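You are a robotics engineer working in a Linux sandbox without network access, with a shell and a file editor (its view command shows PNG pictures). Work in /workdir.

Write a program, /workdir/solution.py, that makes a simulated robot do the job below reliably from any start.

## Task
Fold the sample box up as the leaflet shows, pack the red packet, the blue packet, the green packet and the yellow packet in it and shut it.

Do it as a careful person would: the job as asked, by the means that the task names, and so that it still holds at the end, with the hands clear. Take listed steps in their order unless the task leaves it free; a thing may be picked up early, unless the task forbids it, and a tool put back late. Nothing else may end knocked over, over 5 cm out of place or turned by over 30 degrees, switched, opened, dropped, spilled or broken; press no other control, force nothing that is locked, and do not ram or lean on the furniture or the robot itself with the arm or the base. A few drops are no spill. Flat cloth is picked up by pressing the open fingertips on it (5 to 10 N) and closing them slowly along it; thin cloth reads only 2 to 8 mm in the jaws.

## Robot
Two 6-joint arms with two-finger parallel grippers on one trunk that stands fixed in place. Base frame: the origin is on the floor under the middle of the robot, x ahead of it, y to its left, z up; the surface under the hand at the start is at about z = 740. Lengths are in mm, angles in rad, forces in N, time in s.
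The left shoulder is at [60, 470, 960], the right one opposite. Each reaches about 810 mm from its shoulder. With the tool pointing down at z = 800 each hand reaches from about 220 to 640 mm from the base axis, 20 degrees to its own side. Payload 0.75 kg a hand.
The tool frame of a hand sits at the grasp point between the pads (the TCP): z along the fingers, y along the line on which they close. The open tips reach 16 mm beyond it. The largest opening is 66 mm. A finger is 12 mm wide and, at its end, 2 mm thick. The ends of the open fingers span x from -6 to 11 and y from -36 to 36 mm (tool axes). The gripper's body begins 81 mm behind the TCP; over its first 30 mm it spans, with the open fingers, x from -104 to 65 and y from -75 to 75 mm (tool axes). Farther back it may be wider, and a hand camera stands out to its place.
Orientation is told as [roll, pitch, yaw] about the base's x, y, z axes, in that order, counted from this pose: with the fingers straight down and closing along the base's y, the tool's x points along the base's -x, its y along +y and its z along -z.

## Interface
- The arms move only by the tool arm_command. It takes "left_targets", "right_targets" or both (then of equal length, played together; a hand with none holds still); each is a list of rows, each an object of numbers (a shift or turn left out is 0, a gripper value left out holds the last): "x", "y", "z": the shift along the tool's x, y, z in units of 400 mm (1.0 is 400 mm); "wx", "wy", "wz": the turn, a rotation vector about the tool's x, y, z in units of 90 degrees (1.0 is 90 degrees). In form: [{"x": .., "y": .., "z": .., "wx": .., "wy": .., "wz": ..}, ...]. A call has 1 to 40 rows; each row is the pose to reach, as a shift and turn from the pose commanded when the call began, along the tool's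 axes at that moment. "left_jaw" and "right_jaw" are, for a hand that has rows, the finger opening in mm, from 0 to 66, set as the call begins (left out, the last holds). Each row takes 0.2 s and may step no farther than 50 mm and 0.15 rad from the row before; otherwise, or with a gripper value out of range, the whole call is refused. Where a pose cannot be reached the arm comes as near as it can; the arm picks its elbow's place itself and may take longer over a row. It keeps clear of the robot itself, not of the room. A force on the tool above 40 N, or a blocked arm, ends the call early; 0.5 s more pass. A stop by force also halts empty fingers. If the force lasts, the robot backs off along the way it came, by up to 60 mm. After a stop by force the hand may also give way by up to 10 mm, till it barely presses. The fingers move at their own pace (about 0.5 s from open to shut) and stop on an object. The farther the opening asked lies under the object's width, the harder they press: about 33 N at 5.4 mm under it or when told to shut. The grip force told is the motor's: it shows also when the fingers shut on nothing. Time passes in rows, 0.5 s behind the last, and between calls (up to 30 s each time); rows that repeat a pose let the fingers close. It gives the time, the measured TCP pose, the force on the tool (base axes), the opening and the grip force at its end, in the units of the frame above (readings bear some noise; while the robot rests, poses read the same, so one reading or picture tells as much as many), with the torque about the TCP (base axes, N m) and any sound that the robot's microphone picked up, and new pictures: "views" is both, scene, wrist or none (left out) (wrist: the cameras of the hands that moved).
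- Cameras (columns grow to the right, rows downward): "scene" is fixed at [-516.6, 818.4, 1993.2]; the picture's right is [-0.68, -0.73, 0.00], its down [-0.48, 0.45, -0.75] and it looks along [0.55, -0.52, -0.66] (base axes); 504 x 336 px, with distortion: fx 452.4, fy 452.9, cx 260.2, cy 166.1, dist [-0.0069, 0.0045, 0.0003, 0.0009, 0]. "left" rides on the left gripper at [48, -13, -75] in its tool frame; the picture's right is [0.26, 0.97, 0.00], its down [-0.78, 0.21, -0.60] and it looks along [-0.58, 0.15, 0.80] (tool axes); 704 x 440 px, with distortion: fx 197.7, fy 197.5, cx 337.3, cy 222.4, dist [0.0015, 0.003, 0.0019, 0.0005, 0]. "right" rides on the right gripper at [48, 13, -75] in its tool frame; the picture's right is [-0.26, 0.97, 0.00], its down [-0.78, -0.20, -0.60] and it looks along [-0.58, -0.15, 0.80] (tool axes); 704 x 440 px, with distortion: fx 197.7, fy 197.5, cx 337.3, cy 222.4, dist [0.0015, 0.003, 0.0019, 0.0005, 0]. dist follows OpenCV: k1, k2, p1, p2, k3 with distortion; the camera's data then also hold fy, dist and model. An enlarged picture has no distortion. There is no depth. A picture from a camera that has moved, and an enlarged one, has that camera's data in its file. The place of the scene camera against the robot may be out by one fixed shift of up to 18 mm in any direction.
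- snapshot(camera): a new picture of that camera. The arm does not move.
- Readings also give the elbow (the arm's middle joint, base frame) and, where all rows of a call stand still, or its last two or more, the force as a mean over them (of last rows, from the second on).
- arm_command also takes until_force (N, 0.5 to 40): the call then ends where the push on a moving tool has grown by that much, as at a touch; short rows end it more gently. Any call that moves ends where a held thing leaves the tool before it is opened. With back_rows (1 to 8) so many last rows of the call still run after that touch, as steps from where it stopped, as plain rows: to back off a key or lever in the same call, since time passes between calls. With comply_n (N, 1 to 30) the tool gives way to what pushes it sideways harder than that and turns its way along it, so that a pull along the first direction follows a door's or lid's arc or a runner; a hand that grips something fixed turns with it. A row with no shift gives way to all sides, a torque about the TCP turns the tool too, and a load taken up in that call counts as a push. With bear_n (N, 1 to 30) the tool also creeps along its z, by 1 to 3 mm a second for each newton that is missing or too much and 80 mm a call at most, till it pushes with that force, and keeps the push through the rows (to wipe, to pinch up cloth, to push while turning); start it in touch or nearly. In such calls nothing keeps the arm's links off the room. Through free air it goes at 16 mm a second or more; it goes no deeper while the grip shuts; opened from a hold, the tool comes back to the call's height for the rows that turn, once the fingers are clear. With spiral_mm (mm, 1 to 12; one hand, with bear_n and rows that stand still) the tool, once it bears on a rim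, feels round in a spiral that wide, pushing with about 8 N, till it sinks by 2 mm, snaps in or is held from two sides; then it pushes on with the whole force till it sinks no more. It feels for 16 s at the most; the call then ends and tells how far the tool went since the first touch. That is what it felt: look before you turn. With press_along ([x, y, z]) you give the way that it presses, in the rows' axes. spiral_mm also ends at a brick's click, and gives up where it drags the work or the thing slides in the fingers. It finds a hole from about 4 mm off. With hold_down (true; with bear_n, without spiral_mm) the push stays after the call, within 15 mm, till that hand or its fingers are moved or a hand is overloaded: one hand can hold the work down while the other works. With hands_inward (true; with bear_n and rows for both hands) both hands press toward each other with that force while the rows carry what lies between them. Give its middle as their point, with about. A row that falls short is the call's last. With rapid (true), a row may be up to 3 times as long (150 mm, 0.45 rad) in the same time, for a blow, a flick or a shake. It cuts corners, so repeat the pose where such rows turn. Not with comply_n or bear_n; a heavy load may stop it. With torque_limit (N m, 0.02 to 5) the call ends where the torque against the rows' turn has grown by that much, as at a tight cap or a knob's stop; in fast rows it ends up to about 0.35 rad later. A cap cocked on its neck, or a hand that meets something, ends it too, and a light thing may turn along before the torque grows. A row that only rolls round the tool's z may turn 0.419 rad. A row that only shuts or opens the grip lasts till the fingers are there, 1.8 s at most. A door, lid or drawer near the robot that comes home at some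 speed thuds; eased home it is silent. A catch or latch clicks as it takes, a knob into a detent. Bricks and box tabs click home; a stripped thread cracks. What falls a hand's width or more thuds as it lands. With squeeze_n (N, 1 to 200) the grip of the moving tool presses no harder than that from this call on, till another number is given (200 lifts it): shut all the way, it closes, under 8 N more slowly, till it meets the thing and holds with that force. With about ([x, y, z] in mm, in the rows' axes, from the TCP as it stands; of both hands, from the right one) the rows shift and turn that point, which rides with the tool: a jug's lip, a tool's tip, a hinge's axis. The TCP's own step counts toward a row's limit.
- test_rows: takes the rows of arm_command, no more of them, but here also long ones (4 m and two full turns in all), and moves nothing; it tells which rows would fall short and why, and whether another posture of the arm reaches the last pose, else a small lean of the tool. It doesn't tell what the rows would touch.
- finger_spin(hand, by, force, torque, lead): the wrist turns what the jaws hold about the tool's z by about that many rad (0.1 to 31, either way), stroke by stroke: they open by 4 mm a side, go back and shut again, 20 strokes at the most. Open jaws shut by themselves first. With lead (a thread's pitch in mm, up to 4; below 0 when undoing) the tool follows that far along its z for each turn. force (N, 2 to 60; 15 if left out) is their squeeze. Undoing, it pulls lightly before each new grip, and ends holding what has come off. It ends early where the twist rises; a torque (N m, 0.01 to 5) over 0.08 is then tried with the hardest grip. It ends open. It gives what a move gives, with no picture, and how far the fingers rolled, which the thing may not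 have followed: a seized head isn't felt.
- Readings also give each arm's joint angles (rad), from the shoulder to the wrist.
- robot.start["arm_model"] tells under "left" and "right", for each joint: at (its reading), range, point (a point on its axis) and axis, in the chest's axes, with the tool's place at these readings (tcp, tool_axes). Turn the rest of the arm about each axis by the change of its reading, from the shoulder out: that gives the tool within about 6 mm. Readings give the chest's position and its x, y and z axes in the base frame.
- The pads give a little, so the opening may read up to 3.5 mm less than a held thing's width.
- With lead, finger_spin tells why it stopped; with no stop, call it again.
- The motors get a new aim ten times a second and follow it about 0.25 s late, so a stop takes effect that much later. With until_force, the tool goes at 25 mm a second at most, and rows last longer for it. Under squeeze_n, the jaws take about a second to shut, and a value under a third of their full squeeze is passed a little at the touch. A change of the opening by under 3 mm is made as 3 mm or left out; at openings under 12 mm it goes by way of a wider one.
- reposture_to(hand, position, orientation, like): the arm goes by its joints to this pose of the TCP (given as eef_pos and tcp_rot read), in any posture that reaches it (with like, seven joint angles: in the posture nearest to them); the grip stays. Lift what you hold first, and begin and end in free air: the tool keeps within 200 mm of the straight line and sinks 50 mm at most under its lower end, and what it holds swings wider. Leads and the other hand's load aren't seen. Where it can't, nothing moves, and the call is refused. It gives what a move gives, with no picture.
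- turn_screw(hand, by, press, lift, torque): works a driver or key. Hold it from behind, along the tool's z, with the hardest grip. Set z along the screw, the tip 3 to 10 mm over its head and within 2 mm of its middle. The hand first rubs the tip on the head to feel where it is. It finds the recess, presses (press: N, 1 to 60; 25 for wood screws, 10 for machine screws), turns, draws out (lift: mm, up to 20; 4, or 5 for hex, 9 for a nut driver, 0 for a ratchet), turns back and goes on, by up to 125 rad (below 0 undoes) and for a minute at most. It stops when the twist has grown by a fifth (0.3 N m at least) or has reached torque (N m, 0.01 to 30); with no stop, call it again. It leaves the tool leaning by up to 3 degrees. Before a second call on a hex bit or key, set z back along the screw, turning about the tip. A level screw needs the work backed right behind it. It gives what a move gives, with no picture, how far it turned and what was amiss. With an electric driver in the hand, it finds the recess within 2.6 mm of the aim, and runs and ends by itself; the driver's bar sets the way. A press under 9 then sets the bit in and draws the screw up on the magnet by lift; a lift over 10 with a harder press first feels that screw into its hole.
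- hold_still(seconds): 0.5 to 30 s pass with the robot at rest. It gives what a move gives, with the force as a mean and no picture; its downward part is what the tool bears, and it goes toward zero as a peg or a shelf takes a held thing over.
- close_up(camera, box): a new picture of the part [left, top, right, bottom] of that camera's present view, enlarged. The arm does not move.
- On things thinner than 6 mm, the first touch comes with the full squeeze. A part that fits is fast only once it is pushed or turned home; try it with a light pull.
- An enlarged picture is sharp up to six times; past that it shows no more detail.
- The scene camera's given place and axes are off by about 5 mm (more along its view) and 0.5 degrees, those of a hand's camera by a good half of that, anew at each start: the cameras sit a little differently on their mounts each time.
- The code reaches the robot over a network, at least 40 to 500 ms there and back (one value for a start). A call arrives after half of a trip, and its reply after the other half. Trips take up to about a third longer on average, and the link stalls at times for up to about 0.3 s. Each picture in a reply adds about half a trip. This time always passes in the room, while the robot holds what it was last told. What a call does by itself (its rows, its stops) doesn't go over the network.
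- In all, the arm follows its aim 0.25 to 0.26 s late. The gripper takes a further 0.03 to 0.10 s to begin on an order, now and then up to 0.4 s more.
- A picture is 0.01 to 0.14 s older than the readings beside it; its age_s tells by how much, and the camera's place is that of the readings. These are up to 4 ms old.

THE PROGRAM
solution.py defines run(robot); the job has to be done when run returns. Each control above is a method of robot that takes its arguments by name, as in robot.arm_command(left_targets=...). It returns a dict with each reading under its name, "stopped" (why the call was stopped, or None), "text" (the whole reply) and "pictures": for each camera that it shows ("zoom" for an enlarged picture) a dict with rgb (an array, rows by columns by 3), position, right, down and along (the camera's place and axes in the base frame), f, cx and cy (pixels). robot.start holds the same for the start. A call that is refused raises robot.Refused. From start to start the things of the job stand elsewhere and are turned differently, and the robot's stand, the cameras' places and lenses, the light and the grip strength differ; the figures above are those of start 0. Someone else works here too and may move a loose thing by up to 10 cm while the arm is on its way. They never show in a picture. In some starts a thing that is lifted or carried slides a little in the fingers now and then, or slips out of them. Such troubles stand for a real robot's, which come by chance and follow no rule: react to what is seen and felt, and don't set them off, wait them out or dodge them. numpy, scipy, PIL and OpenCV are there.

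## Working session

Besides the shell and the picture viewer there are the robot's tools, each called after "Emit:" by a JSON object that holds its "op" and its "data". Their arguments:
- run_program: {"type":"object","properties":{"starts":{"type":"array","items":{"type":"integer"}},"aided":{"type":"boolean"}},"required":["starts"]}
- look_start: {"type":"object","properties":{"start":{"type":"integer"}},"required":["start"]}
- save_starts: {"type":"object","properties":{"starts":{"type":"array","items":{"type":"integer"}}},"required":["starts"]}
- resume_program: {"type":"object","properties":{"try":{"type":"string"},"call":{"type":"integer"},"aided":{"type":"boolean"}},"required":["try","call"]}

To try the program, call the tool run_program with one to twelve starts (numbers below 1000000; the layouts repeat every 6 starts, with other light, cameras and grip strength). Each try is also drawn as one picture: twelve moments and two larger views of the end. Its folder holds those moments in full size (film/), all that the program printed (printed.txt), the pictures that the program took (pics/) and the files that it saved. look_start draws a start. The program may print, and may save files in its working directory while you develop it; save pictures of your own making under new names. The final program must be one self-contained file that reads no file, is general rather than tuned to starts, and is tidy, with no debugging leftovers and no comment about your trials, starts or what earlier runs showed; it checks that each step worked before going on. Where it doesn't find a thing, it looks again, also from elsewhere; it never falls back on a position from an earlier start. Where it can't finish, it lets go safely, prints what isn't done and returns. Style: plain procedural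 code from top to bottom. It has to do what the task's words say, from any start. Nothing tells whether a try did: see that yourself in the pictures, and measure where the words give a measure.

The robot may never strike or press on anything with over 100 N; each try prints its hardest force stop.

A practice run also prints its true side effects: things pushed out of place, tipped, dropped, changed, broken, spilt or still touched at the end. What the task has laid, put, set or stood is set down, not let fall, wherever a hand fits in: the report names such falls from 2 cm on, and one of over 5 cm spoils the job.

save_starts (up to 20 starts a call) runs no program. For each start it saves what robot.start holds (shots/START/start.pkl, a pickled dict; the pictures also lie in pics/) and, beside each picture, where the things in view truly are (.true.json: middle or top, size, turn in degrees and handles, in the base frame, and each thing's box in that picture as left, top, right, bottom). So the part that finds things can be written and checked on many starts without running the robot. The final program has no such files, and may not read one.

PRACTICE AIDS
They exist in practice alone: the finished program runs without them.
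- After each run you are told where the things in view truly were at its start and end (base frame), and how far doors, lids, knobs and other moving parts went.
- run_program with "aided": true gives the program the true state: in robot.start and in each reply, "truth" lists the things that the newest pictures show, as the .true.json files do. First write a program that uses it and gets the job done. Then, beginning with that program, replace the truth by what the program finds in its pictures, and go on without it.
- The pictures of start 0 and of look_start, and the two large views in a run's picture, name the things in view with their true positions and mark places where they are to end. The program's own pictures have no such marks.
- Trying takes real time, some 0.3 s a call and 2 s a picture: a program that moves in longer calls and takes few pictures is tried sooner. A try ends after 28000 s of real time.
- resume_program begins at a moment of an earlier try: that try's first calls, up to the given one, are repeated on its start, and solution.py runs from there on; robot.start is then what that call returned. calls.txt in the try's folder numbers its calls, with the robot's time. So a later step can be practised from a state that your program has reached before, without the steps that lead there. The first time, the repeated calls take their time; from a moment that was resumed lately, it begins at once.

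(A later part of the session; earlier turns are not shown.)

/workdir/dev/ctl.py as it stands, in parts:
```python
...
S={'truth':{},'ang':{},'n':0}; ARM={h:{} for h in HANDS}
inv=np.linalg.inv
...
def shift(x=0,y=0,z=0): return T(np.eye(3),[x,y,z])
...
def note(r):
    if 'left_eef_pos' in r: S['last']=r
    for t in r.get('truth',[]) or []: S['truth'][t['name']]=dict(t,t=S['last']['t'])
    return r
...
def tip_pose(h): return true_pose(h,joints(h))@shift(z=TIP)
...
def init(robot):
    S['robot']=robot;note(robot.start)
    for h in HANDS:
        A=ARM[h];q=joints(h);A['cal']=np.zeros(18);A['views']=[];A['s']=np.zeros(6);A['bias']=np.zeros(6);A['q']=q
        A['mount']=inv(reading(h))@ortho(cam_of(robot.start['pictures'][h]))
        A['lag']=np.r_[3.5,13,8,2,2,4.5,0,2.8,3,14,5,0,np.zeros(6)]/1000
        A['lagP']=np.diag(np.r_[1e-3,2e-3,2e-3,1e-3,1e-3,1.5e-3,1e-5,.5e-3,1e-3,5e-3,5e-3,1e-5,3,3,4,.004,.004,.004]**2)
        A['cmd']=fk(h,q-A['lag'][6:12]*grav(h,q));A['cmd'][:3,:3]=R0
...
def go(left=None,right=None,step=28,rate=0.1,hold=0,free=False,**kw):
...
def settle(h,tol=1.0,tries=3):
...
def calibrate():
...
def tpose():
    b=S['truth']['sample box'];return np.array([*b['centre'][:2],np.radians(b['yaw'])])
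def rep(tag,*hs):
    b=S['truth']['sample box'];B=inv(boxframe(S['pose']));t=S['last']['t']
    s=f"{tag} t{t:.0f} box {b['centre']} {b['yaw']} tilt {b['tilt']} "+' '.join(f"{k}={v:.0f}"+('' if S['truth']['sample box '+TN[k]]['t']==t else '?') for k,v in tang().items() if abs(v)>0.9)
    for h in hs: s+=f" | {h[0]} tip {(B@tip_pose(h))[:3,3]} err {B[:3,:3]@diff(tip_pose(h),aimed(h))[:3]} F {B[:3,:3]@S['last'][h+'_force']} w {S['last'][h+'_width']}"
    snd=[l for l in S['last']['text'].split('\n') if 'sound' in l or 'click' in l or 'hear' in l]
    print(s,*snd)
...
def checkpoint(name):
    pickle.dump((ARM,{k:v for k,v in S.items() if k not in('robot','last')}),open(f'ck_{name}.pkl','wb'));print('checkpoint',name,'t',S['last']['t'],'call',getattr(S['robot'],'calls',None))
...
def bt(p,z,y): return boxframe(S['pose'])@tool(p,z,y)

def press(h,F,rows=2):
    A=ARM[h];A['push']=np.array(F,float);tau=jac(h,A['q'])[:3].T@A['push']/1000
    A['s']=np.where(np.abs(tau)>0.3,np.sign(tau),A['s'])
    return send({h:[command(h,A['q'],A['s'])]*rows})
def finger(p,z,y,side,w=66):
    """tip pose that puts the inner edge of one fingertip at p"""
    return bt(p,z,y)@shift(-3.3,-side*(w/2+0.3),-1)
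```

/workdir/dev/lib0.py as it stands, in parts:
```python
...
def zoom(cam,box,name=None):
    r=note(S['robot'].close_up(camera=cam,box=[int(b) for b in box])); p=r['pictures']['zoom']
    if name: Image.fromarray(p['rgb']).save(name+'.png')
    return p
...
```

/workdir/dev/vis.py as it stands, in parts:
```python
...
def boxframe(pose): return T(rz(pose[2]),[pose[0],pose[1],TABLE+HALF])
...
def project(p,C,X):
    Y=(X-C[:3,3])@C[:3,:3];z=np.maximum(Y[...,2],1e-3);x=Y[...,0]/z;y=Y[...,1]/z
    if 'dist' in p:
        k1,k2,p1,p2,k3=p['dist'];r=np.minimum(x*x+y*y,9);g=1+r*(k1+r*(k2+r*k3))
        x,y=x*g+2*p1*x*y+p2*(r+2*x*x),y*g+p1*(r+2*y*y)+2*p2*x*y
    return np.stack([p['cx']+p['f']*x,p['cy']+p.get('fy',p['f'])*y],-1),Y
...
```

```bash
cd /workdir; cat dev/ctl.py; cat dev/mont.py
```

```text
import numpy as np, cv2, pickle
from PIL import Image
from scipy.spatial.transform import Rotation as Rot
from ak import *
from vis import *
np.set_printoptions(precision=1,suppress=True,linewidth=220)
R0=np.diag([-1.,1,-1]); HANDS=('left','right'); TIP=16.
S={'truth':{},'ang':{},'n':0}; ARM={h:{} for h in HANDS}
inv=np.linalg.inv
def twist(v,about=np.zeros(3)):
    R=Rot.from_rotvec(v[3:6]).as_matrix();return T(R,v[:3]+about-R@about)
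def diff(A,B): return np.r_[A[:3,3]-B[:3,3],Rot.from_matrix(A[:3,:3]@B[:3,:3].T).as_rotvec()]
def shift(x=0,y=0,z=0): return T(np.eye(3),[x,y,z])
def reading(h,r=None):
    r=r or S['last'];return T(Rot.from_euler('xyz',r[h+'_tcp_rot']).as_matrix()@R0,r[h+'_eef_pos'])
def joints(h,r=None):
    r=r or S['last'];q=np.array(r[h+'_joint angles'])[[0,1,3,4,5,6]]
    J=jac(h,q)*np.r_[[1/0.1]*3,[1/0.0004]*3][:,None];e=diff(reading(h,r),fk(h,q))*np.r_[[1/0.1]*3,[1/0.0004]*3]
    return q+np.linalg.solve(J.T@J+np.eye(6)/0.0007**2,J.T@e)
def note(r):
    if 'left_eef_pos' in r: S['last']=r
    for t in r.get('truth',[]) or []: S['truth'][t['name']]=dict(t,t=S['last']['t'])
    return r
CAL_SD=np.r_[.025,.012,.012,.06,.04,.06,2.5,2.5,2.5,.004,.004,.004,15,15,4,.006,.006,.04]
STIFF=np.array([200,320,280,60,120,30.])
MID=np.array([430,0,740.])
def true_pose(h,q,cal=None):
    cal=ARM[h]['cal'] if cal is None else cal
    return twist(cal[12:],MID)@fk(h,q+cal[:6])
def cam_pose(h,q,cal=None):
    cal=ARM[h]['cal'] if cal is None else cal
    return true_pose(h,q,cal)@ARM[h]['mount']@twist(cal[6:12])
def motor(h,M,near):
    cal=ARM[h]['cal'];q=ik(h,inv(twist(cal[12:],MID))@M,None if near is None else near+cal[:6])
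    return None if q is None else q-cal[:6]
def tip_pose(h): return true_pose(h,joints(h))@shift(z=TIP)
def lag_features(h,q,s):
    J=jac(h,q);c=fk(h,q)[:3,3]-MID;K=np.eye(6);K[:3,3:]=np.cross(np.eye(3),c).T
    return np.hstack([np.diag(s),-np.diag(grav(h,q)),-np.linalg.solve(J.T@J+np.diag([1,1,1,.01,.01,.01])*1e-1,J.T@K) if False else -np.linalg.solve(J,K)])
def init(robot):
    S['robot']=robot;note(robot.start)
    for h in HANDS:
        A=ARM[h];q=joints(h);A['cal']=np.zeros(18);A['views']=[];A['s']=np.zeros(6);A['bias']=np.zeros(6);A['q']=q
        A['mount']=inv(reading(h))@ortho(cam_of(robot.start['pictures'][h]))
        A['lag']=np.r_[3.5,13,8,2,2,4.5,0,2.8,3,14,5,0,np.zeros(6)]/1000
        A['lagP']=np.diag(np.r_[1e-3,2e-3,2e-3,1e-3,1e-3,1.5e-3,1e-5,.5e-3,1e-3,5e-3,5e-3,1e-5,3,3,4,.004,.004,.004]**2)
        A['cmd']=fk(h,q-A['lag'][6:12]*grav(h,q));A['cmd'][:3,:3]=R0
def command(h,q,s):
    A=ARM[h];J=jac(h,q);tau=(J[:3]+np.cross(J[3:].T,fk(h,q)[:3,2]*TIP).T).T@A.get('push',np.zeros(3))/1000
    return inv(twist(A['lag'][12:],MID))@fk(h,q+A['lag'][:6]*s-A['lag'][6:12]*grav(h,q)+A['bias']+tau/STIFF)
def learn_lag(h):
    A=ARM[h];q=joints(h);use=np.abs(A['s'])>0.99
    if q[2]<0.5 or abs(q[4])<0.25 or not use.any(): return
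    e=(A['q']-q+A['bias'])[use];Hm=lag_features(h,q,A['s'])[use]
    R=np.diag((np.array([2,3,5,4,4,4])[use]/1000)**2);Sg=Hm@A['lagP']@Hm.T+R
    if e@np.linalg.solve(Sg,e)>40: return
    K=A['lagP']@Hm.T@inv(Sg);A['lag']=A['lag']+K@e;A['lagP']=A['lagP']-K@Hm@A['lagP']
def interp(A,B,f):
    d=diff(B,A);return T(Rot.from_rotvec(d[3:]*f).as_matrix()@A[:3,:3],A[:3,3]+d[:3]*f)
def row(A,B):
    D=inv(A)@B;w=Rot.from_matrix(D[:3,:3]).as_rotvec()/(np.pi/2);p=D[:3,3]/400
    return dict(zip(('x','y','z','wx','wy','wz'),[float(v) for v in np.r_[p,w]]))
def send(seq,views=None,**kw):
    N=len(next(iter(seq.values())))
    for a in range(0,N,40):
        args={h+'_targets':[row(ARM[h]['cmd'],P) for P in seq[h][a:a+40]] for h in seq}
        if views and a+40>=N: args['views']=views
        r=note(S['robot'].arm_command(**args,**kw))
        for h in seq: ARM[h]['cmd']=seq[h][a:a+40][-1]
        if r['stopped'] or 'short' in r['text']: print('STOP',r['stopped'],[l for l in r['text'].split('\n') if 'short' in l])
        if r['stopped'] or 'short' in r['text']:
            for h in seq:
                A=ARM[h];A['q']=joints(h);A['cmd']=inv(twist(A['lag'][12:],MID))@reading(h);A['lagP'][12:15,12:15]+=np.eye(3)*25
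            break
    return r
def aimed(h): return true_pose(h,ARM[h]['q'])@shift(z=TIP)
def go(left=None,right=None,step=28,rate=0.1,hold=0,free=False,**kw):
    paths={h:(p if isinstance(p,list) else [p]) for h,p in(('left',left),('right',right)) if p is not None}
    n=max(len(p) for p in paths.values());seq={h:[] for h in paths};prev={h:aimed(h) for h in paths}
    for i in range(n):
        nx={h:p[min(i,len(p)-1)] for h,p in paths.items()};D=[diff(nx[h],prev[h]) for h in paths]
        k=max(1,*[int(np.ceil(max(np.linalg.norm(d[:3])/step,np.linalg.norm(d[3:])/rate)-1e-6)) for d in D])
        for h in paths:
            A=ARM[h]
            for j in range(k):
                M=interp(prev[h],nx[h],(j+1)/k);q=motor(h,M@shift(z=-TIP),A['q'])
                if q is None or (q<LO).any() or (q>HI).any(): raise RuntimeError(f'out of reach {h} {M[:3,3]} {q}')
                dq=q-A['q'];A['s']=np.clip(A['s']+dq/0.002,-1,1);A['bias']*=np.exp(-np.abs(dq).max()/0.3);A['q']=q
                seq[h].append(command(h,q,A['s']))
        prev=nx
    for h in paths: seq[h]+=[seq[h][-1]]*hold
    r=send(seq,**kw)
    if free and not r['stopped']:
        for h in paths: learn_lag(h)
    return r
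def settle(h,tol=1.0,tries=3):
    A=ARM[h]
    for i in range(tries):
        q=joints(h);e=A['q']-q;J=jac(h,q)
        if np.linalg.norm(J[:3]@e)<tol: break
        big=np.abs(e)*np.maximum(np.linalg.norm(J[:3],axis=0),100)>0.35*tol
        A['bias']+=np.where(big,e*np.where(np.sign(e)*A['s']>0.9,1,0.5),0);A['s']=np.where(big,np.sign(e),A['s'])
        send({h:[command(h,A['q'],A['s'])]*2})
    return i
def jaw(h,w,rows=3,**kw): return send({h:[ARM[h]['cmd']]*rows},**{h+'_jaw':w},**kw)
def tool(p,z,y):
    z=np.array(z,float);z/=np.linalg.norm(z);y=np.array(y,float);y-=z*(y@z);y/=np.linalg.norm(y)
    return T(np.column_stack([np.cross(y,z),y,z]),p)
def solve_cal(h):
    A=ARM[h];x=A['cal']/CAL_SD
    def res(x): return np.concatenate([L@diff(cam_pose(h,q,x*CAL_SD),C) for q,C,L in A['views']])
    for it in range(4):
        r=res(x);J=np.column_stack([(res(x+e*1e-3)-r)/1e-3 for e in np.eye(18)])
        w=np.repeat(1/(1+(r.reshape(-1,6)**2).sum(1)/(30 if it>1 else 1e9)),6)
        Hh=J.T@(J*w[:,None])+np.eye(18);x=x-np.linalg.solve(Hh,J.T@(w*r)+x)
    A['cal']=x*CAL_SD;A['calP']=inv(Hh)*np.outer(CAL_SD,CAL_SD)
    return (res(x).reshape(-1,6)**2).sum(1)
def cal_view(h,r):
    A=ARM[h];p=r['pictures'][h];q=joints(h,r);C0=cam_pose(h,q)
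    sched=[(30,1),(20,1),(12,1),(8,1),(5,1),(3,0),(2,0)]
    C,n,fr,Hh,U=fit_cam(p,C0,S['pose'],{},sched[0 if len(A['views'])<3 else 1:])
    if n>100 and fr>0.85:
        cov=inv(Hh)*9+np.diag([.2]*3+[.001]*3)**2
        A['views'].append((q,C,np.linalg.cholesky(inv(cov)).T));chi=solve_cal(h)
    d=diff(C,C0);print('cal',h,n,round(fr,2),d[:3],np.degrees(d[3:]),chi if n>100 and fr>0.85 else None)
def lean_out(h,p,deg):
    o=np.array(p)-SH[h];o[2]=0;o/=np.linalg.norm(o);return o*np.sin(np.radians(deg))+[0,0,-np.cos(np.radians(deg))]
def park(h): return tool((330,400*(1 if h=='left' else -1),960),(0,0,-1),(0,1,0))
def calibrate():
    B=boxframe(S['pose'])
    for h in HANDS: cal_view(h,S['robot'].start)
    for h,o,sy in(('left','right',1),('right','left',-1)):
        go(**{o:park(o)},free=True)
        for (x,y,z),ln,side,ya in(((-70,60,150),5,0,0),((-110,120,90),25,.3,-60),((-20,90,110),15,-.3,50),((20,0,130),40,0,-30),((-100,-20,100),10,.25,-85),((-60,50,70),35,-.25,25)):
            p=(B@[x,y*sy+(0 if sy>0 else -40),z,1])[:3]
            for extra in range(0,60,5):
                zz=lean_out(h,p,ln+extra);zz=zz+side*sy*np.cross([0,0,1],lean_out(h,p,90));a=S['pose'][2]+np.radians(ya*sy)
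                P=tool(p,zz,(-np.sin(a),np.cos(a),0));q=motor(h,P@shift(z=-TIP),None)
                if q is not None and q[2]>0.65: break
            r=go(**{h:P},free=True,hold=1,views='wrist');print('   err',diff(tip_pose(h),aimed(h))[:3]);cal_view(h,r)
        print(h,ARM[h]['cal'][:6]*1000,ARM[h]['cal'][6:9],ARM[h]['cal'][12:15],'lag',ARM[h]['lag'][:12]*1000,ARM[h]['lag'][12:15],ARM[h]['lag'][15:]*1000)
    go(right=park('right'),free=True)
# ---- development helpers
TN={'side-':'left side','side+':'right side','fear-':'left front ear','fear+':'right front ear','bear-':'left back ear','bear+':'right back ear','front':'front wall','top':'wall top','inner':'inner wall','back':'back wall','lid':'lid','tuck':'lid flap','wing-':'left lid wing','wing+':'right lid wing'}
def tang(): return {k:S['truth']['sample box '+v]['now'] for k,v in TN.items() if 'sample box '+v in S['truth']}
def tpose():
    b=S['truth']['sample box'];return np.array([*b['centre'][:2],np.radians(b['yaw'])])
def rep(tag,*hs):
    b=S['truth']['sample box'];B=inv(boxframe(S['pose']));t=S['last']['t']
    s=f"{tag} t{t:.0f} box {b['centre']} {b['yaw']} tilt {b['tilt']} "+' '.join(f"{k}={v:.0f}"+('' if S['truth']['sample box '+TN[k]]['t']==t else '?') for k,v in tang().items() if abs(v)>0.9)
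    for h in hs: s+=f" | {h[0]} tip {(B@tip_pose(h))[:3,3]} err {B[:3,:3]@diff(tip_pose(h),aimed(h))[:3]} F {B[:3,:3]@S['last'][h+'_force']} w {S['last'][h+'_width']}"
    snd=[l for l in S['last']['text'].split('\n') if 'sound' in l or 'click' in l or 'hear' in l]
    print(s,*snd)
def scene_at(X,half,name=None):
    p=S.get('scene') or S['robot'].start['pictures'].get('scene') or note(S['robot'].snapshot(camera='scene'))['pictures']['scene'];S['scene']={k:v for k,v in p.items() if k!='rgb'}
    (u,v),Y=project(p,cam_of(p),np.array(X,float));s=half*p['f']/Y[2]
    z=note(S['robot'].close_up(camera='scene',box=[int(b) for b in(max(0,u-1.5*s),max(0,v-s),min(504,u+1.5*s),min(336,v+s))]))['pictures']['zoom']
    S['n']+=1;im=z['rgb'].astype(float);im=np.clip(im*110/np.median(im),0,255).astype(np.uint8)
    cv2.putText(im,str(name),(5,20),0,0.6,(255,255,0),2);Image.fromarray(im).save(f"v{S['n']:03d}.png");return z
def shot(name,at=(0,0,20),half=170): return scene_at((boxframe(S['pose'])@[*at,1])[:3],half,name)
def checkpoint(name):
    pickle.dump((ARM,{k:v for k,v in S.items() if k not in('robot','last')}),open(f'ck_{name}.pkl','wb'));print('checkpoint',name,'t',S['last']['t'],'call',getattr(S['robot'],'calls',None))
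def restore(robot,path):
    a,s=pickle.load(open(path,'rb'));ARM.update(a);S.update(s);S['robot']=robot;S['n']=0;note(robot.start)
def bt(p,z,y): return boxframe(S['pose'])@tool(p,z,y)

def press(h,F,rows=2):
    A=ARM[h];A['push']=np.array(F,float);tau=jac(h,A['q'])[:3].T@A['push']/1000
    A['s']=np.where(np.abs(tau)>0.3,np.sign(tau),A['s'])
    return send({h:[command(h,A['q'],A['s'])]*rows})
def finger(p,z,y,side,w=66):
    """tip pose that puts the inner edge of one fingertip at p"""
    return bt(p,z,y)@shift(-3.3,-side*(w/2+0.3),-1)
import sys,glob,numpy as np
from PIL import Image
d=sys.argv[1] if '/' in sys.argv[1] else sorted(glob.glob(f'/workdir/runs/{sys.argv[1]}*'))[-1]
cols=int(sys.argv[2]) if len(sys.argv)>2 else 3;w=int(sys.argv[3]) if len(sys.argv)>3 else 450
fs=sorted(glob.glob(d+'/v*.png'))
if len(sys.argv)>4: fs=[fs[i] for i in eval(sys.argv[4]) if i<len(fs)]
ims=[np.array(Image.open(f).convert('RGB').resize((w,w*2//3),Image.LANCZOS)) for f in fs]
while len(ims)%cols: ims.append(ims[0]*0)
Image.fromarray(np.vstack([np.hstack(ims[i:i+cols]) for i in range(0,len(ims),cols)])).save('/workdir/dev/m.png');print(d,len(fs))
```

```bash
cd /workdir; cat runs/010_start11/printed.txt | cut -c1-260; ls runs/010_start11 runs/010_start11/film; cat shots/5/*.true.json 2>/dev/null | head -c 300; ls shots/5 shots/5/pics; python3 dev/mont.py 010 3 500
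```

```text
L t62 box [434.0, 31.0, 741.0] 5.0 tilt 0  | l tip [ 0.1 58.4  6.8] err [ 0.1 -1.6  2.8] F [-3.4  3.3  4.4] w 65.9
press t63 box [434.0, 30.0, 741.0] 5.0 tilt 0  | l tip [ 0.2 58.3  6.6] err [ 0.2 -1.7  2.6] F [ 1.6 -1.  11.8] w 65.9
R above t71 box [434.0, 30.0, 741.0] 5.0 tilt 0  | r tip [-123.9  -39.7   17.6] err [ 0.5  0.2 -0.1] F [ 2.7  3.8 -3.3] w 65.9
down t72 box [434.0, 30.0, 741.0] 5.0 tilt 0  | r tip [-124.7  -40.4    7.9] err [-0.2 -0.5  0.2] F [-2.5 -1.4  5. ] w 65.9
touch t74 box [434.0, 30.0, 741.0] 5.0 tilt 0  | r tip [-122.2  -37.9    7.9] err [-5.8  2.   0.2] F [-5.8 -5.2  6.1] w 65.9
arc 8 t75 box [434.0, 30.0, 741.0] 5.0 tilt 0  | r tip [-113.8  -38.5   15.4] err [1.9 1.4 1.2] F [ 1.5  2.1 -2.8] w 65.9
arc 16 t76 box [434.0, 30.0, 741.0] 5.0 tilt 0  | r tip [-114.4  -38.8   21.1] err [0.1 1.  0.4] F [-0.2  0.1 -2.8] w 65.9
arc 25 t77 box [434.0, 30.0, 741.0] 5.0 tilt 0  | r tip [-112.7  -39.9   27.4] err [-0.5 -0.  -0.1] F [-1.   0.4 -3. ] w 65.9
arc 35 t79 box [434.0, 30.0, 741.0] 5.0 tilt 0  | r tip [-106.9  -39.8   33.2] err [-0.5  0.1 -0.2] F [-0.6 -0.2 -2.9] w 65.9
arc 50 t80 box [434.0, 30.0, 741.0] 5.0 tilt 0  | r tip [-97.  -40.2  39.9] err [-0.4 -0.4  0.5] F [-1.8 -1.4 -0.8] w 65.9
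arc 65 t81 box [434.0, 30.0, 741.0] 5.0 tilt 0  | r tip [-86.9 -39.8  42.3] err [-0.6  0.   0.2] F [-3.5 -3.7  1.7] w 65.9
arc 80 t82 box [434.0, 30.0, 741.0] 5.0 tilt 0  | r tip [-77.8 -40.   44.7] err [-0.8 -0.2 -0.4] F [-2.7 -3.3  1.7] w 65.9
arc 95 t84 box [434.0, 30.0, 741.0] 5.0 tilt 0  | r tip [-67.7 -39.9  45.1] err [-0.6 -0.1 -0.5] F [-3.7 -4.4  2.1] w 65.9
release t86 box [434.0, 30.0, 741.0] 5.0 tilt 0  | r tip [-96.8 -40.5  42.2] err [ 0.6 -0.6 -0.5] F [ 3.8  3.8 -3. ] w 65.9
5s t92 box [434.0, 30.0, 741.0] 5.0 tilt 0 
arc 80 t93 box [434.0, 30.0, 741.0] 5.0 tilt 0  | r tip [-78.  -40.4  44.7] err [-1.  -0.6 -0.5] F [-4.6 -3.   0.8] w 65.9
arc 95 t95 box [434.0, 30.0, 741.0] 5.0 tilt 0  | r tip [-68.2 -39.1  45.4] err [-1.1  0.7 -0.1] F [-4.5 -4.   1.5] w 65.9
arc 110 t96 box [434.0, 30.0, 741.0] 5.0 tilt 0  | r tip [-58.4 -39.2  44. ] err [-1.1  0.6  0.6] F [-4.4 -4.2  2. ] w 65.9
arc 125 t97 box [434.0, 30.0, 741.0] 5.0 tilt 0  | r tip [-49.1 -39.2  39.6] err [-0.8  0.7  0.8] F [-4.1 -3.3  0.5] w 65.9
release t100 box [434.0, 30.0, 741.0] 5.0 tilt 0  | r tip [-97.  -40.7  41.8] err [ 0.5 -0.9 -0.9] F [ 3.1  3.8 -3.5] w 65.9
10s t110 box [434.0, 30.0, 741.0] 5.0 tilt 0 
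40s t141 box [434.0, 30.0, 741.0] 5.0 tilt 0  | l tip [-0.1 58.3  6.7] err [-0.1 -1.7  2.7] F [-0.6 -0.1 10.8] w 65.9
runs/010_start11:
calls.txt
film
film.png
pics
printed.txt
solution.py
v001.png
v002.png
v003.png
v004.png
v005.png

runs/010_start11/film:
00_53s.png
01_60s.png
02_67s.png
03_73s.png
04_74s.png
05_80s.png
06_86s.png
07_92s.png
08_97s.png
09_110s.png
10_141s.png
11_141s.png
shots/5:
pics
start.pkl

shots/5/pics:
000_left.json
000_left.png
000_left.true.json
000_right.json
000_right.png
000_right.true.json
000_scene.json
000_scene.png
000_scene.true.json
/workdir/runs/010_start11 5
```

View /workdir/dev/m.png

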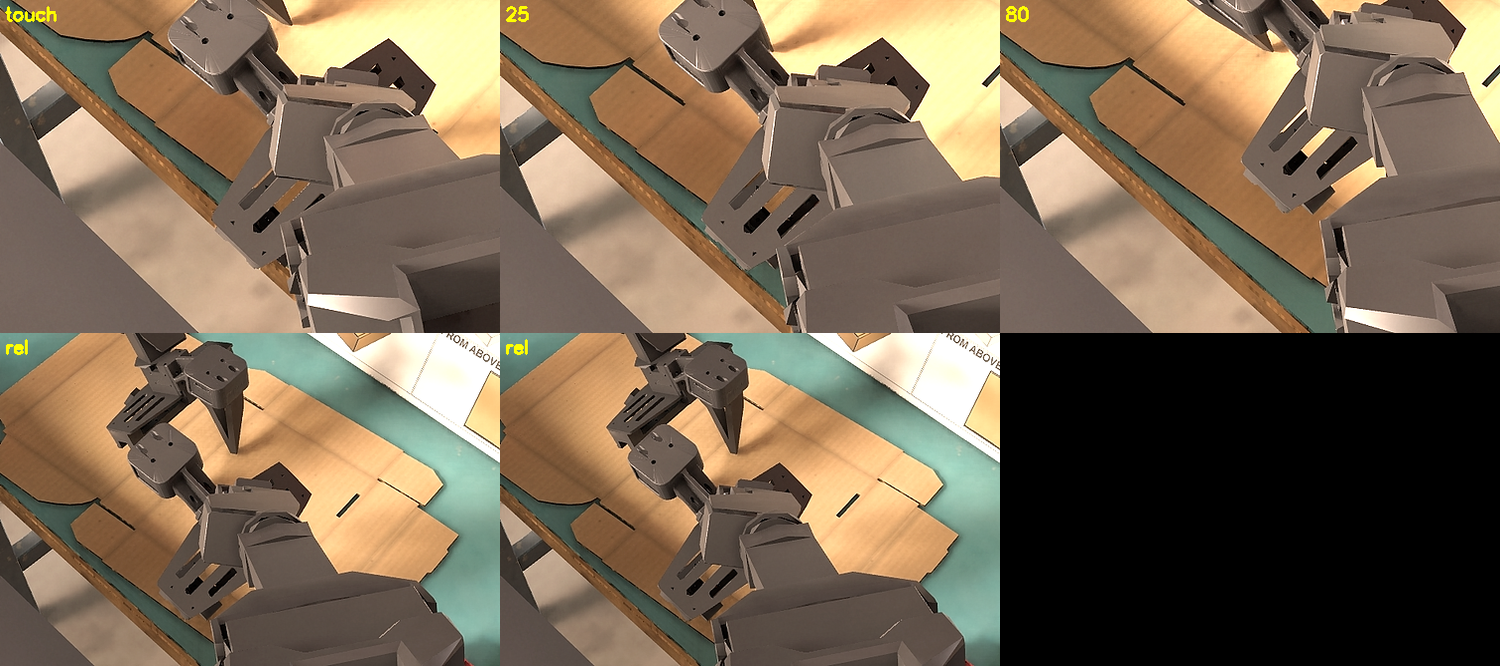

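Emit:
{"op": "look_start", "data": {"start": 2}}

```text
t: 0.0
left_eef_pos: [352.5, 8.5, 973.6]
left_tcp_rot: [0.021, 0.014, -0.005]
left_force: [-0.3, 0.9, -0.4]
left_torque: [0.03, -0.01, 0.0]
left_width: 66.0
left_grip_force: 0.1
left_joint angles: [1.005, 0.787, 0.0, 0.637, 0.0, 1.744, 1.0]
left_elbow: [195.9, 254.9, 1128.8]
right_eef_pos: [409.7, -311.2, 1003.5]
right_tcp_rot: [-0.01, 0.018, 0.002]
right_force: [1.0, -0.4, 0.6]
right_torque: [0.01, -0.03, -0.02]
right_width: 66.0
right_grip_force: 0.1
right_joint angles: [0.428, 0.11, 0.0, 1.623, -0.002, 1.429, 0.424]
right_elbow: [144.0, -431.9, 1252.0]
chest position: [-0.1, -0.0, 960.1]
chest axes: [[1.0, -0.0004, 0.0], [0.0004, 1.0, 0.0], [0.0, 0.0, 1.0]]
pictures: runs/011_start2/pics/000_scene.png, runs/011_start2/pics/000_right.png, runs/011_start2/pics/000_left.png
```

View /workdir/runs/011_start2/pics/000_scene.png

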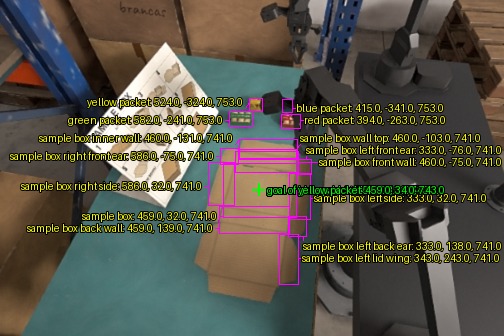

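```bash
cd /workdir; python3 -c "
import json
d=json.load(open('shots/2/pics/000_scene.true.json'))
print(type(d))
for t in (d if isinstance(d,list) else d.get('things',d)): print(t)
" | cut -c1-400; ls runs/003_start1/pics runs/004_start1/pics | head -40
```

```text
<class 'dict'>
{'name': 'sample box', 'centre': [459.0, 32.0, 741.0], 'size': [203.0, 163.0, 3.0], 'yaw': 0.0, 'tilt': 0, 'foot_top_z': [740.0, 743.0], 'box': [223, 163, 296, 217]}
{'name': 'red packet', 'centre': [394.0, -263.0, 753.0], 'size': [76.0, 47.0, 26.0], 'yaw': 4.0, 'tilt': 0, 'foot_top_z': [740.0, 766.0], 'box': [281, 114, 300, 128]}
{'name': 'sample box inside', 'top': [459.0, 34.0, 743.0], 'size': [176.0, 126.0], 'yaw': 0.0}
{'name': 'blue packet', 'centre': [415.0, -341.0, 753.0], 'size': [76.0, 47.0, 26.0], 'yaw': -5.0, 'tilt': 0, 'foot_top_z': [740.0, 766.0], 'box': [282, 99, 292, 112]}
{'name': 'green packet', 'centre': [582.0, -241.0, 753.0], 'size': [76.0, 47.0, 26.0], 'yaw': 7.0, 'tilt': 0, 'foot_top_z': [740.0, 766.0], 'box': [229, 111, 252, 126]}
{'name': 'yellow packet', 'centre': [524.0, -324.0, 753.0], 'size': [76.0, 47.0, 26.0], 'yaw': 4.0, 'tilt': 0, 'foot_top_z': [740.0, 766.0], 'box': [249, 98, 262, 111]}
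{'name': 'sample box left side', 'centre': [333.0, 32.0, 741.0], 'moves': 'turns', 'axis': [0.0, 1.0, 0.0], 'pivot': [358.0, 32.0, 741.0], 'now': 0.0, 'shut_open': [90.0, 0.0], 'box': [289, 173, 310, 219]}
{'name': 'sample box left front ear', 'centre': [333.0, -76.0, 741.0], 'handles': [[343.0, -99.0, 741.0]], 'moves': 'turns', 'axis': [-1.0, 0.0, 0.0], 'pivot': [332.0, -47.0, 741.0], 'now': -0.0, 'shut_open': [90.0, 0.0], 'box': [296, 159, 311, 174]}
{'name': 'sample box left back ear', 'centre': [333.0, 138.0, 741.0], 'handles': [[343.0, 159.0, 741.0]], 'moves': 'turns', 'axis': [1.0, 0.0, 0.0], 'pivot': [332.0, 110.0, 741.0], 'now': 0.0, 'shut_open': [90.0, 0.0], 'box': [288, 216, 306, 236]}
{'name': 'sample box front wall', 'centre': [460.0, -75.0, 741.0], 'moves': 'turns', 'axis': [-1.0, 0.0, 0.0], 'pivot': [460.0, -50.0, 741.0], 'now': -0.0, 'shut_open': [90.0, 0.0], 'box': [235, 151, 298, 172]}
{'name': 'sample box wall top', 'centre': [460.0, -103.0, 741.0], 'moves': 'turns', 'axis': [-1.0, 0.0, 0.0], 'pivot': [460.0, -100.0, 741.0], 'now': -0.0, 'shut_open': [90.0, 0.0], 'box': [239, 149, 296, 159]}
{'name': 'sample box back wall', 'centre': [459.0, 139.0, 741.0], 'moves': 'turns', 'axis': [1.0, 0.0, 0.0], 'pivot': [459.0, 113.0, 741.0], 'now': -0.0, 'shut_open': [90.0, 0.0], 'box': [219, 206, 289, 233]}
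{'name': 'sample box inner wall', 'centre': [460.0, -131.0, 741.0], 'handles': [[460.0, -148.0, 741.0]], 'moves': 'turns', 'axis': [-1.0, 0.0, 0.0], 'pivot': [460.0, -107.0, 741.0], 'now': -0.0, 'shut_open': [90.0, 0.0], 'box': [239, 139, 297, 158]}
{'name': 'sample box right side', 'centre': [586.0, 32.0, 741.0], 'moves': 'turns', 'axis': [0.0, -1.0, 0.0], 'pivot': [561.0, 32.0, 741.0], 'now': 0.0, 'shut_open': [90.0, 0.0], 'box': [208, 162, 234, 205]}
{'name': 'sample box left lid wing', 'centre': [343.0, 243.0, 741.0], 'handles': [[328.0, 255.0, 741.0]], 'moves': 'turns', 'axis': [0.0, 1.0, 0.0], 'pivot': [362.0, 240.0, 741.0], 'now': 0.0, 'shut_open': [90.0, 0.0], 'box': [279, 234, 298, 284]}
{'name': 'sample box right front ear', 'centre': [586.0, -75.0, 741.0], 'handles': [[582.0, -98.0, 741.0]], 'moves': 'turns', 'axis': [-1.0, 0.0, 0.0], 'pivot': [587.0, -46.0, 741.0], 'now': -0.0, 'shut_open': [90.0, 0.0], 'box': [220, 148, 238, 164]}
runs/003_start1/pics:
000_left.json
000_left.png
000_right.json
000_right.png
000_scene.json
000_scene.png
001_zoom.json
001_zoom.png
002_zoom.json
002_zoom.png
003_zoom.json
003_zoom.png
004_zoom.json
004_zoom.png
005_zoom.json
005_zoom.png
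006_zoom.json
006_zoom.png
007_zoom.json
007_zoom.png
009_zoom.json
009_zoom.png
010_left.json
010_left.png

runs/004_start1/pics:
000_left.json
000_left.png
000_right.json
000_right.png
000_scene.json
000_scene.png
002_left.json
002_left.png
002_scene.json
002_scene.png
004_left.json
004_left.png
004_scene.json
```

```bash
cd /workdir; python3 -c "
from PIL import Image
import glob
fs=sorted(glob.glob('runs/003_start1/pics/*zoom.png'))
for f in fs: print(f,Image.open(f).size)
ims=[Image.open(f).convert('RGB').resize((600,400)) for f in fs[:6]]
M=Image.new('RGB',(1800,800))
for i,m in enumerate(ims): M.paste(m,(600*(i%3),400*(i//3)))
M.save('dev/m.png')
"
```

```text
runs/003_start1/pics/001_zoom.png (504, 332)
runs/003_start1/pics/002_zoom.png (504, 332)
runs/003_start1/pics/003_zoom.png (504, 332)
runs/003_start1/pics/004_zoom.png (504, 332)
runs/003_start1/pics/005_zoom.png (504, 332)
runs/003_start1/pics/006_zoom.png (504, 332)
runs/003_start1/pics/007_zoom.png (704, 442)
runs/003_start1/pics/009_zoom.png (704, 442)
```

View /workdir/dev/m.png

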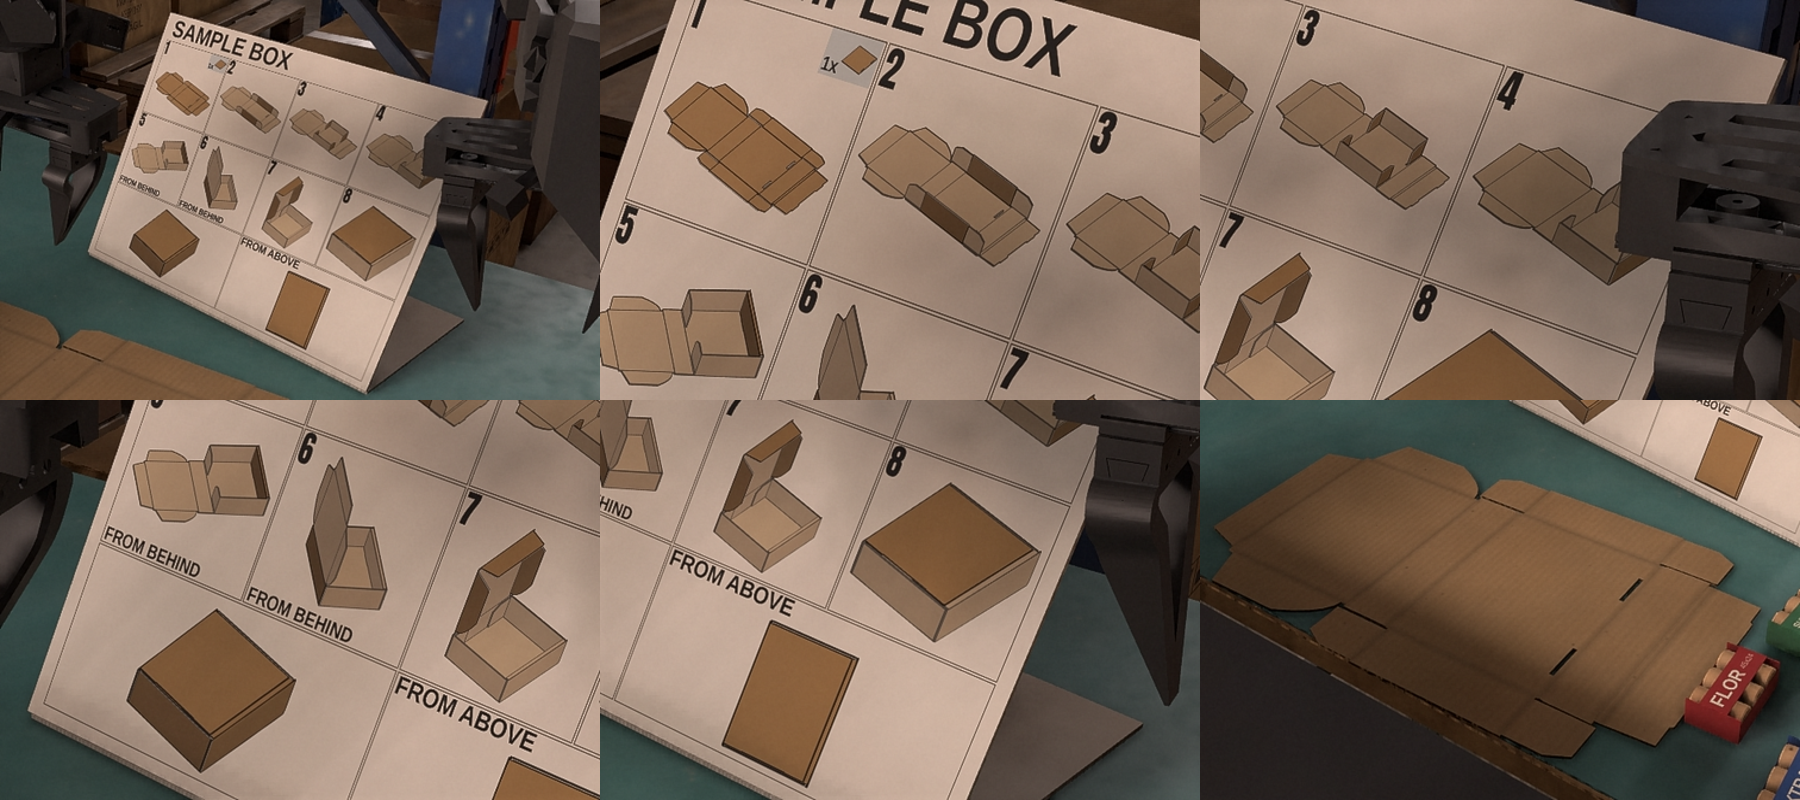

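```bash
cd /workdir; cat >> dev/ctl.py <<'E'
def wshot(h,name,X=None,half=45):
    """wrist close-up round a point given in the tool frame"""
    X=np.array([3,0,16.] if X is None else X,float);p=S.get('w'+h)
    if p is None: p=S['w'+h]={k:v for k,v in note(S['robot'].snapshot(camera=h))['pictures'][h].items() if k not in('rgb','feat')}
    (u,v),Y=project(p,ARM[h]['mount'],X);s=half*p['f']/Y[2]
    z=note(S['robot'].close_up(camera=h,box=[int(b) for b in(max(0,u-1.5*s),max(0,v-s),min(704,u+1.5*s),min(440,v+s))]))['pictures']['zoom']
    S['n']+=1;im=z['rgb'].astype(float);im=np.clip(im*110/np.median(im),0,255).astype(np.uint8)
    cv2.putText(im,str(name),(5,30),0,1,(255,255,0),2);Image.fromarray(im).save(f"v{S['n']:03d}.png");return z
def fing(h,side):
    w=S['last'][h+'_width'];return (inv(boxframe(S['pose']))@tip_pose(h)@shift(3.3,side*(w/2+0.3),1))[:3,3]
E
cat > solution.py <<'E'
import sys; sys.path.insert(0,'/workdir/dev')
from ctl import *
def run(robot):
    init(robot);S['pose']=tpose();calibrate();checkpoint('cal')
    H=lambda z:bt((0,60,z),(0,-0.5,-1),(1,0,0))
    go(left=H(40),free=True,hold=1);go(left=H(4),step=8,hold=1);rep('L','left')
    press('left',(0,0,-6));rep('press','left')
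    P=lambda x,z:finger((x,-40,z),(0.25,0,-1),(-1,0,0),1)
    def st(t): rep(t,'right');print('     finger',fing('right',1))
    go(right=P(-157,60),free=True);go(right=P(-157,6),step=15,free=True);settle('right');st('R above')
    for z in(3,1,-1,-2,-3,-4): go(right=P(-157,z),step=2,hold=1);st(f'down {z}')
    wshot('right','down',(3,33,16),25)
    go(right=P(-157,-1),step=2,hold=1);st('up')
    for x in(-155,-153,-151,-150,-149): go(right=P(x,-1),step=1,hold=1);st(f'in {x}')
    wshot('right','in',(3,33,16),25)
    for z in(0,1,2,3,4,6,8,11,15):
        go(right=P(-149+max(0,z-3)*0.3,z),step=.5,hold=1);st(f'up {z}')
        if z in(1,3,8,15): wshot('right',f'up{z}',(3,33,16),25)
E
```

```text
(no output)
```

Emit:
{"op": "run_program", "data": {"starts": [2], "aided": true}}

```text
start 2: the program ran to its end; ended at 110 s after 51 calls; force stops 0; side effects: sample box is still touched; picture: runs/012_start2/film.png
truly, at the start (base frame, mm): sample box middle [459.0, 32.0, 741.0], turned 0.0 degrees; red packet middle [394.0, -263.0, 753.0], turned 4.0 degrees; sample box inside top [459.0, 34.0, 743.0], turned 0.0 degrees; blue packet middle [415.0, -341.0, 753.0], turned -5.0 degrees; green packet middle [582.0, -241.0, 753.0], turned 7.0 degrees; yellow packet middle [524.0, -324.0, 753.0], turned 4.0 degrees; sample box left side middle [333.0, 32.0, 741.0], turned to 0.0 degrees (shut 90.0, open 0.0); sample box left front ear middle [333.0, -76.0, 741.0], turned to -0.0 degrees (shut 90.0, open 0.0); sample box left back ear middle [333.0, 138.0, 741.0], turned to 0.0 degrees (shut 90.0, open 0.0); sample box front wall middle [460.0, -75.0, 741.0], turned to -0.0 degrees (shut 90.0, open 0.0); sample box wall top middle [460.0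, -103.0, 741.0], turned to -0.0 degrees (shut 90.0, open 0.0); sample box back wall middle [459.0, 139.0, 741.0], turned to -0.0 degrees (shut 90.0, open 0.0); sample box inner wall middle [460.0, -131.0, 741.0], turned to -0.0 degrees (shut 90.0, open 0.0); sample box right side middle [586.0, 32.0, 741.0], turned to 0.0 degrees (shut 90.0, open 0.0); sample box left lid wing middle [343.0, 243.0, 741.0], turned to 0.0 degrees (shut 90.0, open 0.0); sample box right front ear middle [586.0, -75.0, 741.0], turned to -0.0 degrees (shut 90.0, open 0.0)
truly, at the end (base frame, mm): sample box middle [459.0, 32.0, 741.0], turned 0.0 degrees; red packet middle [394.0, -263.0, 753.0], turned 4.0 degrees; sample box inside top [459.0, 34.0, 743.0], turned 0.0 degrees; blue packet middle [415.0, -341.0, 753.0], turned -5.0 degrees; green packet middle [582.0, -241.0, 753.0], turned 7.0 degrees; yellow packet middle [524.0, -324.0, 753.0], turned 4.0 degrees; sample box back wall middle [459.0, 139.0, 741.0], turned to 0.0 degrees (shut 90.0, open 0.0); sample box left side middle [332.0, 31.0, 741.0], turned to 0.0 degrees (shut 90.0, open 0.0); sample box left front ear middle [333.0, -76.0, 742.0], turned to -0.0 degrees (shut 90.0, open 0.0); sample box right back ear middle [585.0, 139.0, 741.0], turned to 0.0 degrees (shut 90.0, open 0.0); sample box left back ear middle [332.0, 138.0, 741.0], turned to 0.0 degrees (shut 90.0, open 0.0); sample box right side middle [586.0, 32.0, 742.0], turned to 0.0 degrees (shut 90.0, open 0.0); sample box front wall middle [459.0, -75.0, 742.0], turned to -0.0 degrees (shut 90.0, open 0.0); sample box lid middle [458.0, 240.0, 742.0], turned to -0.0 degrees (shut 90.0, open 0.0); sample box wall top middle [460.0, -103.0, 742.0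], turned to -0.0 degrees (shut 90.0, open 0.0); sample box inner wall middle [460.0, -131.0, 742.0], turned to 0.0 degrees (shut 90.0, open 0.0)
truly, parts that move: sample box left side turns from 90 (shut) to 0 (open) degrees: 0 at the start, 0 to 0 on the way, 0 at the end; sample box left front ear turns from 90 (shut) to 0 (open) degrees: -0 at the start, -0 to -0 on the way, -0 at the end; sample box left back ear turns from 90 (shut) to 0 (open) degrees: 0 at the start, 0 to 0 on the way, 0 at the end; sample box front wall turns from 90 (shut) to 0 (open) degrees: -0 at the start, -0 to -0 on the way, -0 at the end; sample box wall top turns from 90 (shut) to 0 (open) degrees: -0 at the start, -0 to -0 on the way, -0 at the end; sample box back wall turns from 90 (shut) to 0 (open) degrees: -0 at the start, -0 to -0 on the way, 0 at the end; sample box inner wall turns from 90 (shut) to 0 (open) degrees: -0 at the start, -0 to -0 on the way, 0 at the end; sample box right side turns from 90 (shut) to 0 (open) degrees: 0 at the start, 0 to 0 on the way, 0 at the end
0] 0.0 tilt 0  | r tip [-124.2  -34.     7.3] err [0.8 2.7 2.3] F [-3.  -6.4  3.3] w 66.0
     finger [-156.2  -37.3   -1.9]
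up t85 box [459.0, 32.0, 741.0] 0.0 tilt 0  | r tip [-124.9  -35.8    7.4] err [ 0.1  0.9 -0.7] F [-0.9 -0.4 -2.3] w 66.0
     finger [-156.9  -39.1   -1.7]
in -155 t86 box [459.0, 32.0, 741.0] 0.0 tilt 0  | r tip [-123.5  -33.4   10.5] err [-0.6  3.3  2.4] F [-2.7 -4.2  1.4] w 66.0
     finger [-155.6  -36.8    1.3]
in -153 t88 box [459.0, 32.0, 741.0] 0.0 tilt 0  | r tip [-121.   -32.5   10.7] err [-0.   4.2  2.7] F [-1.   0.   1.5] w 66.0
     finger [-153.   -35.8    1.5]
in -151 t89 box [459.0, 32.0, 741.0] 0.0 tilt 0  | r tip [-119.2  -33.7   10.5] err [-0.3  3.   2.5] F [-1.9 -3.1  0.6] w 66.0
     finger [-151.2  -37.     1.3]
in -150 t90 box [459.0, 32.0, 741.0] 0.0 tilt 0  | r tip [-117.5  -34.7   10.5] err [0.4 2.  2.4] F [-2.4 -3.1  0.4] w 66.0
     finger [-149.5  -38.     1.3]
in -149 t91 box [459.0, 32.0, 741.0] 0.0 tilt 0  | r tip [-117.3  -35.    10.3] err [-0.4  1.7  2.3] F [-3.4 -4.7  2. ] w 66.0
     finger [-149.4  -38.3    1.2]
up 0 t93 box [459.0, 32.0, 741.0] 0.0 tilt 0  | r tip [-115.7  -35.4   11.4] err [1.2 1.3 2.4] F [-2.1 -0.8  0.6] w 66.0
     finger [-147.8  -38.7    2.4]
up 1 t94 box [459.0, 32.0, 741.0] 0.0 tilt 0  | r tip [-115.2  -35.5   12.3] err [1.8 1.2 2.2] F [-0.9 -2.8 -1.5] w 66.0
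     finger [-147.2  -38.8    3.3]
up 2 t96 box [459.0, 32.0, 741.0] 0.0 tilt 0  | r tip [-115.   -35.3   12.8] err [1.9 1.4 1.8] F [ 0.9  1.7 -2.7] w 66.0
     finger [-147.1  -38.6    3.8]
up 3 t98 box [459.0, 32.0, 741.0] 0.0 tilt 0  | r tip [-114.9  -35.2   13.3] err [2.1 1.5 1.2] F [ 1.1  1.5 -2.6] w 66.0
     finger [-146.9  -38.5    4.3]
up 4 t100 box [459.0, 32.0, 741.0] 0.0 tilt 0  | r tip [-115.3  -35.9   13.9] err [1.4 0.8 0.9] F [-0.8 -1.  -2.7] w 66.0
     finger [-147.3  -39.3    5. ]
up 6 t102 box [459.0, 32.0, 741.0] 0.0 tilt 0  | r tip [-114.1  -34.3   18.1] err [1.9 2.4 3. ] F [ 2.   4.9 -1.3] w 66.0
     finger [-146.1  -37.6    9. ]
up 8 t104 box [459.0, 32.0, 741.0] 0.0 tilt 0  | r tip [-113.7  -34.    19.6] err [1.7 2.7 2.5] F [ 2.5  4.7 -2.6] w 66.0
     finger [-145.8  -37.3   10.5]
up 11 t107 box [459.0, 32.0, 741.0] 0.0 tilt 0  | r tip [-113.8  -34.8   21.6] err [0.7 1.9 1.5] F [ 1.2  2.4 -3.2] w 66.0
     finger [-145.8  -38.1   12.5]
up 15 t110 box [459.0, 32.0, 741.0] 0.0 tilt 0  | r tip [-113.2  -35.9   25.3] err [0.2 0.8 1.2] F [-0.5 -0.1 -2.6] w 66.0
     finger [-145.2  -39.4   16.2]
```

```bash
cd /workdir; cat runs/012_start2/printed.txt | cut -c1-220 | sed -n 28,52p; cat runs/012_start2/calls.txt | cut -c1-100 | sed -n 12,20p; python3 dev/mont.py 012 3 500
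```

```text
right [ -8.1  -6.8   1.8  65.6 -37.3 -66.9] [ 1.6 -2.2 -2.1] [-2.9 -6.2  0.5] lag [ 4.6 13.2  8.2  2.   2.4  4.2  0.   2.5  3.5 14.8  3.6  0. ] [-0.6  0.2 -2. ] [-3.1 -1.4  2.2]
checkpoint cal t 58.8 call <function Robot.__getattr__.<locals>.call at 0x7f5c979c8400>
L t65 box [459.0, 32.0, 741.0] 0.0 tilt 0  | l tip [ 1.9 57.9  6.1] err [ 1.9 -2.1  2.1] F [-2.3  1.5  2.6] w 66.0
press t66 box [459.0, 32.0, 741.0] 0.0 tilt 0  | l tip [ 1.9 58.1  5.7] err [ 1.9 -1.9  1.7] F [ 3.4 -0.8 12.3] w 65.8
R above t75 box [459.0, 32.0, 741.0] 0.0 tilt 0  | r tip [-124.8  -37.6   14.8] err [ 0.2 -0.9 -0.3] F [ 0.   0.5 -1.5] w 66.0
     finger [-156.8  -40.8    5.7]
down 3 t77 box [459.0, 32.0, 741.0] 0.0 tilt 0  | r tip [-124.3  -35.9   14.3] err [0.7 0.8 2.3] F [-3.1 -5.3  2. ] w 66.0
     finger [-156.3  -39.1    5.1]
down 1 t78 box [459.0, 32.0, 741.0] 0.0 tilt 0  | r tip [-124.4  -35.4   12.2] err [0.6 1.3 2.1] F [-2.2 -4.8  2.3] w 66.0
     finger [-156.4  -38.7    3. ]
down -1 t79 box [459.0, 32.0, 741.0] 0.0 tilt 0  | r tip [-124.7  -35.6    9.7] err [0.2 1.1 1.7] F [-1.6 -4.9  1.8] w 66.0
     finger [-156.8  -38.9    0.6]
down -2 t80 box [459.0, 32.0, 741.0] 0.0 tilt 0  | r tip [-123.9  -34.3    9.2] err [1.1 2.4 2.1] F [-3.  -4.6  1.5] w 66.0
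     finger [-155.9  -37.6    0. ]
down -3 t81 box [459.0, 32.0, 741.0] 0.0 tilt 0  | r tip [-123.8  -33.9    8.9] err [1.2 2.8 2.8] F [-2.3 -3.1  2.5] w 66.0
     finger [-155.8  -37.1   -0.3]
down -4 t82 box [459.0, 32.0, 741.0] 0.0 tilt 0  | r tip [-124.2  -34.     7.3] err [0.8 2.7 2.3] F [-3.  -6.4  3.3] w 66.0
     finger [-156.2  -37.3   -1.9]
up t85 box [459.0, 32.0, 741.0] 0.0 tilt 0  | r tip [-124.9  -35.8    7.4] err [ 0.1  0.9 -0.7] F [-0.9 -0.4 -2.3] w 66.0
     finger [-156.9  -39.1   -1.7]
in -155 t86 box [459.0, 32.0, 741.0] 0.0 tilt 0  | r tip [-123.5  -33.4   10.5] err [-0.6  3.3  2.4] F [-2.7 -4.2  1.4] w 66.0
     finger [-155.6  -36.8    1.3]
in -153 t88 box [459.0, 32.0, 741.0] 0.0 tilt 0  | r tip [-121.   -32.5   10.7] err [-0.   4.2  2.7] F [-1.   0.   1.5] w 66.0
     finger [-153.   -35.8    1.5]
in -151 t89 box [459.0, 32.0, 741.0] 0.0 tilt 0  | r tip [-119.2  -33.7   10.5] err [-0.3  3.   2.5] F [-1.9 -3.1  0.6] w 66.0
12 46.1 s arm_command
13 49.4 s arm_command
14 55.0 s arm_command
15 58.8 s arm_command
16 63.2 s arm_command
17 65.1 s arm_command
18 66.3 s arm_command
19 70.3 s arm_command
20 71.8 s arm_command
/workdir/runs/012_start2 6
```

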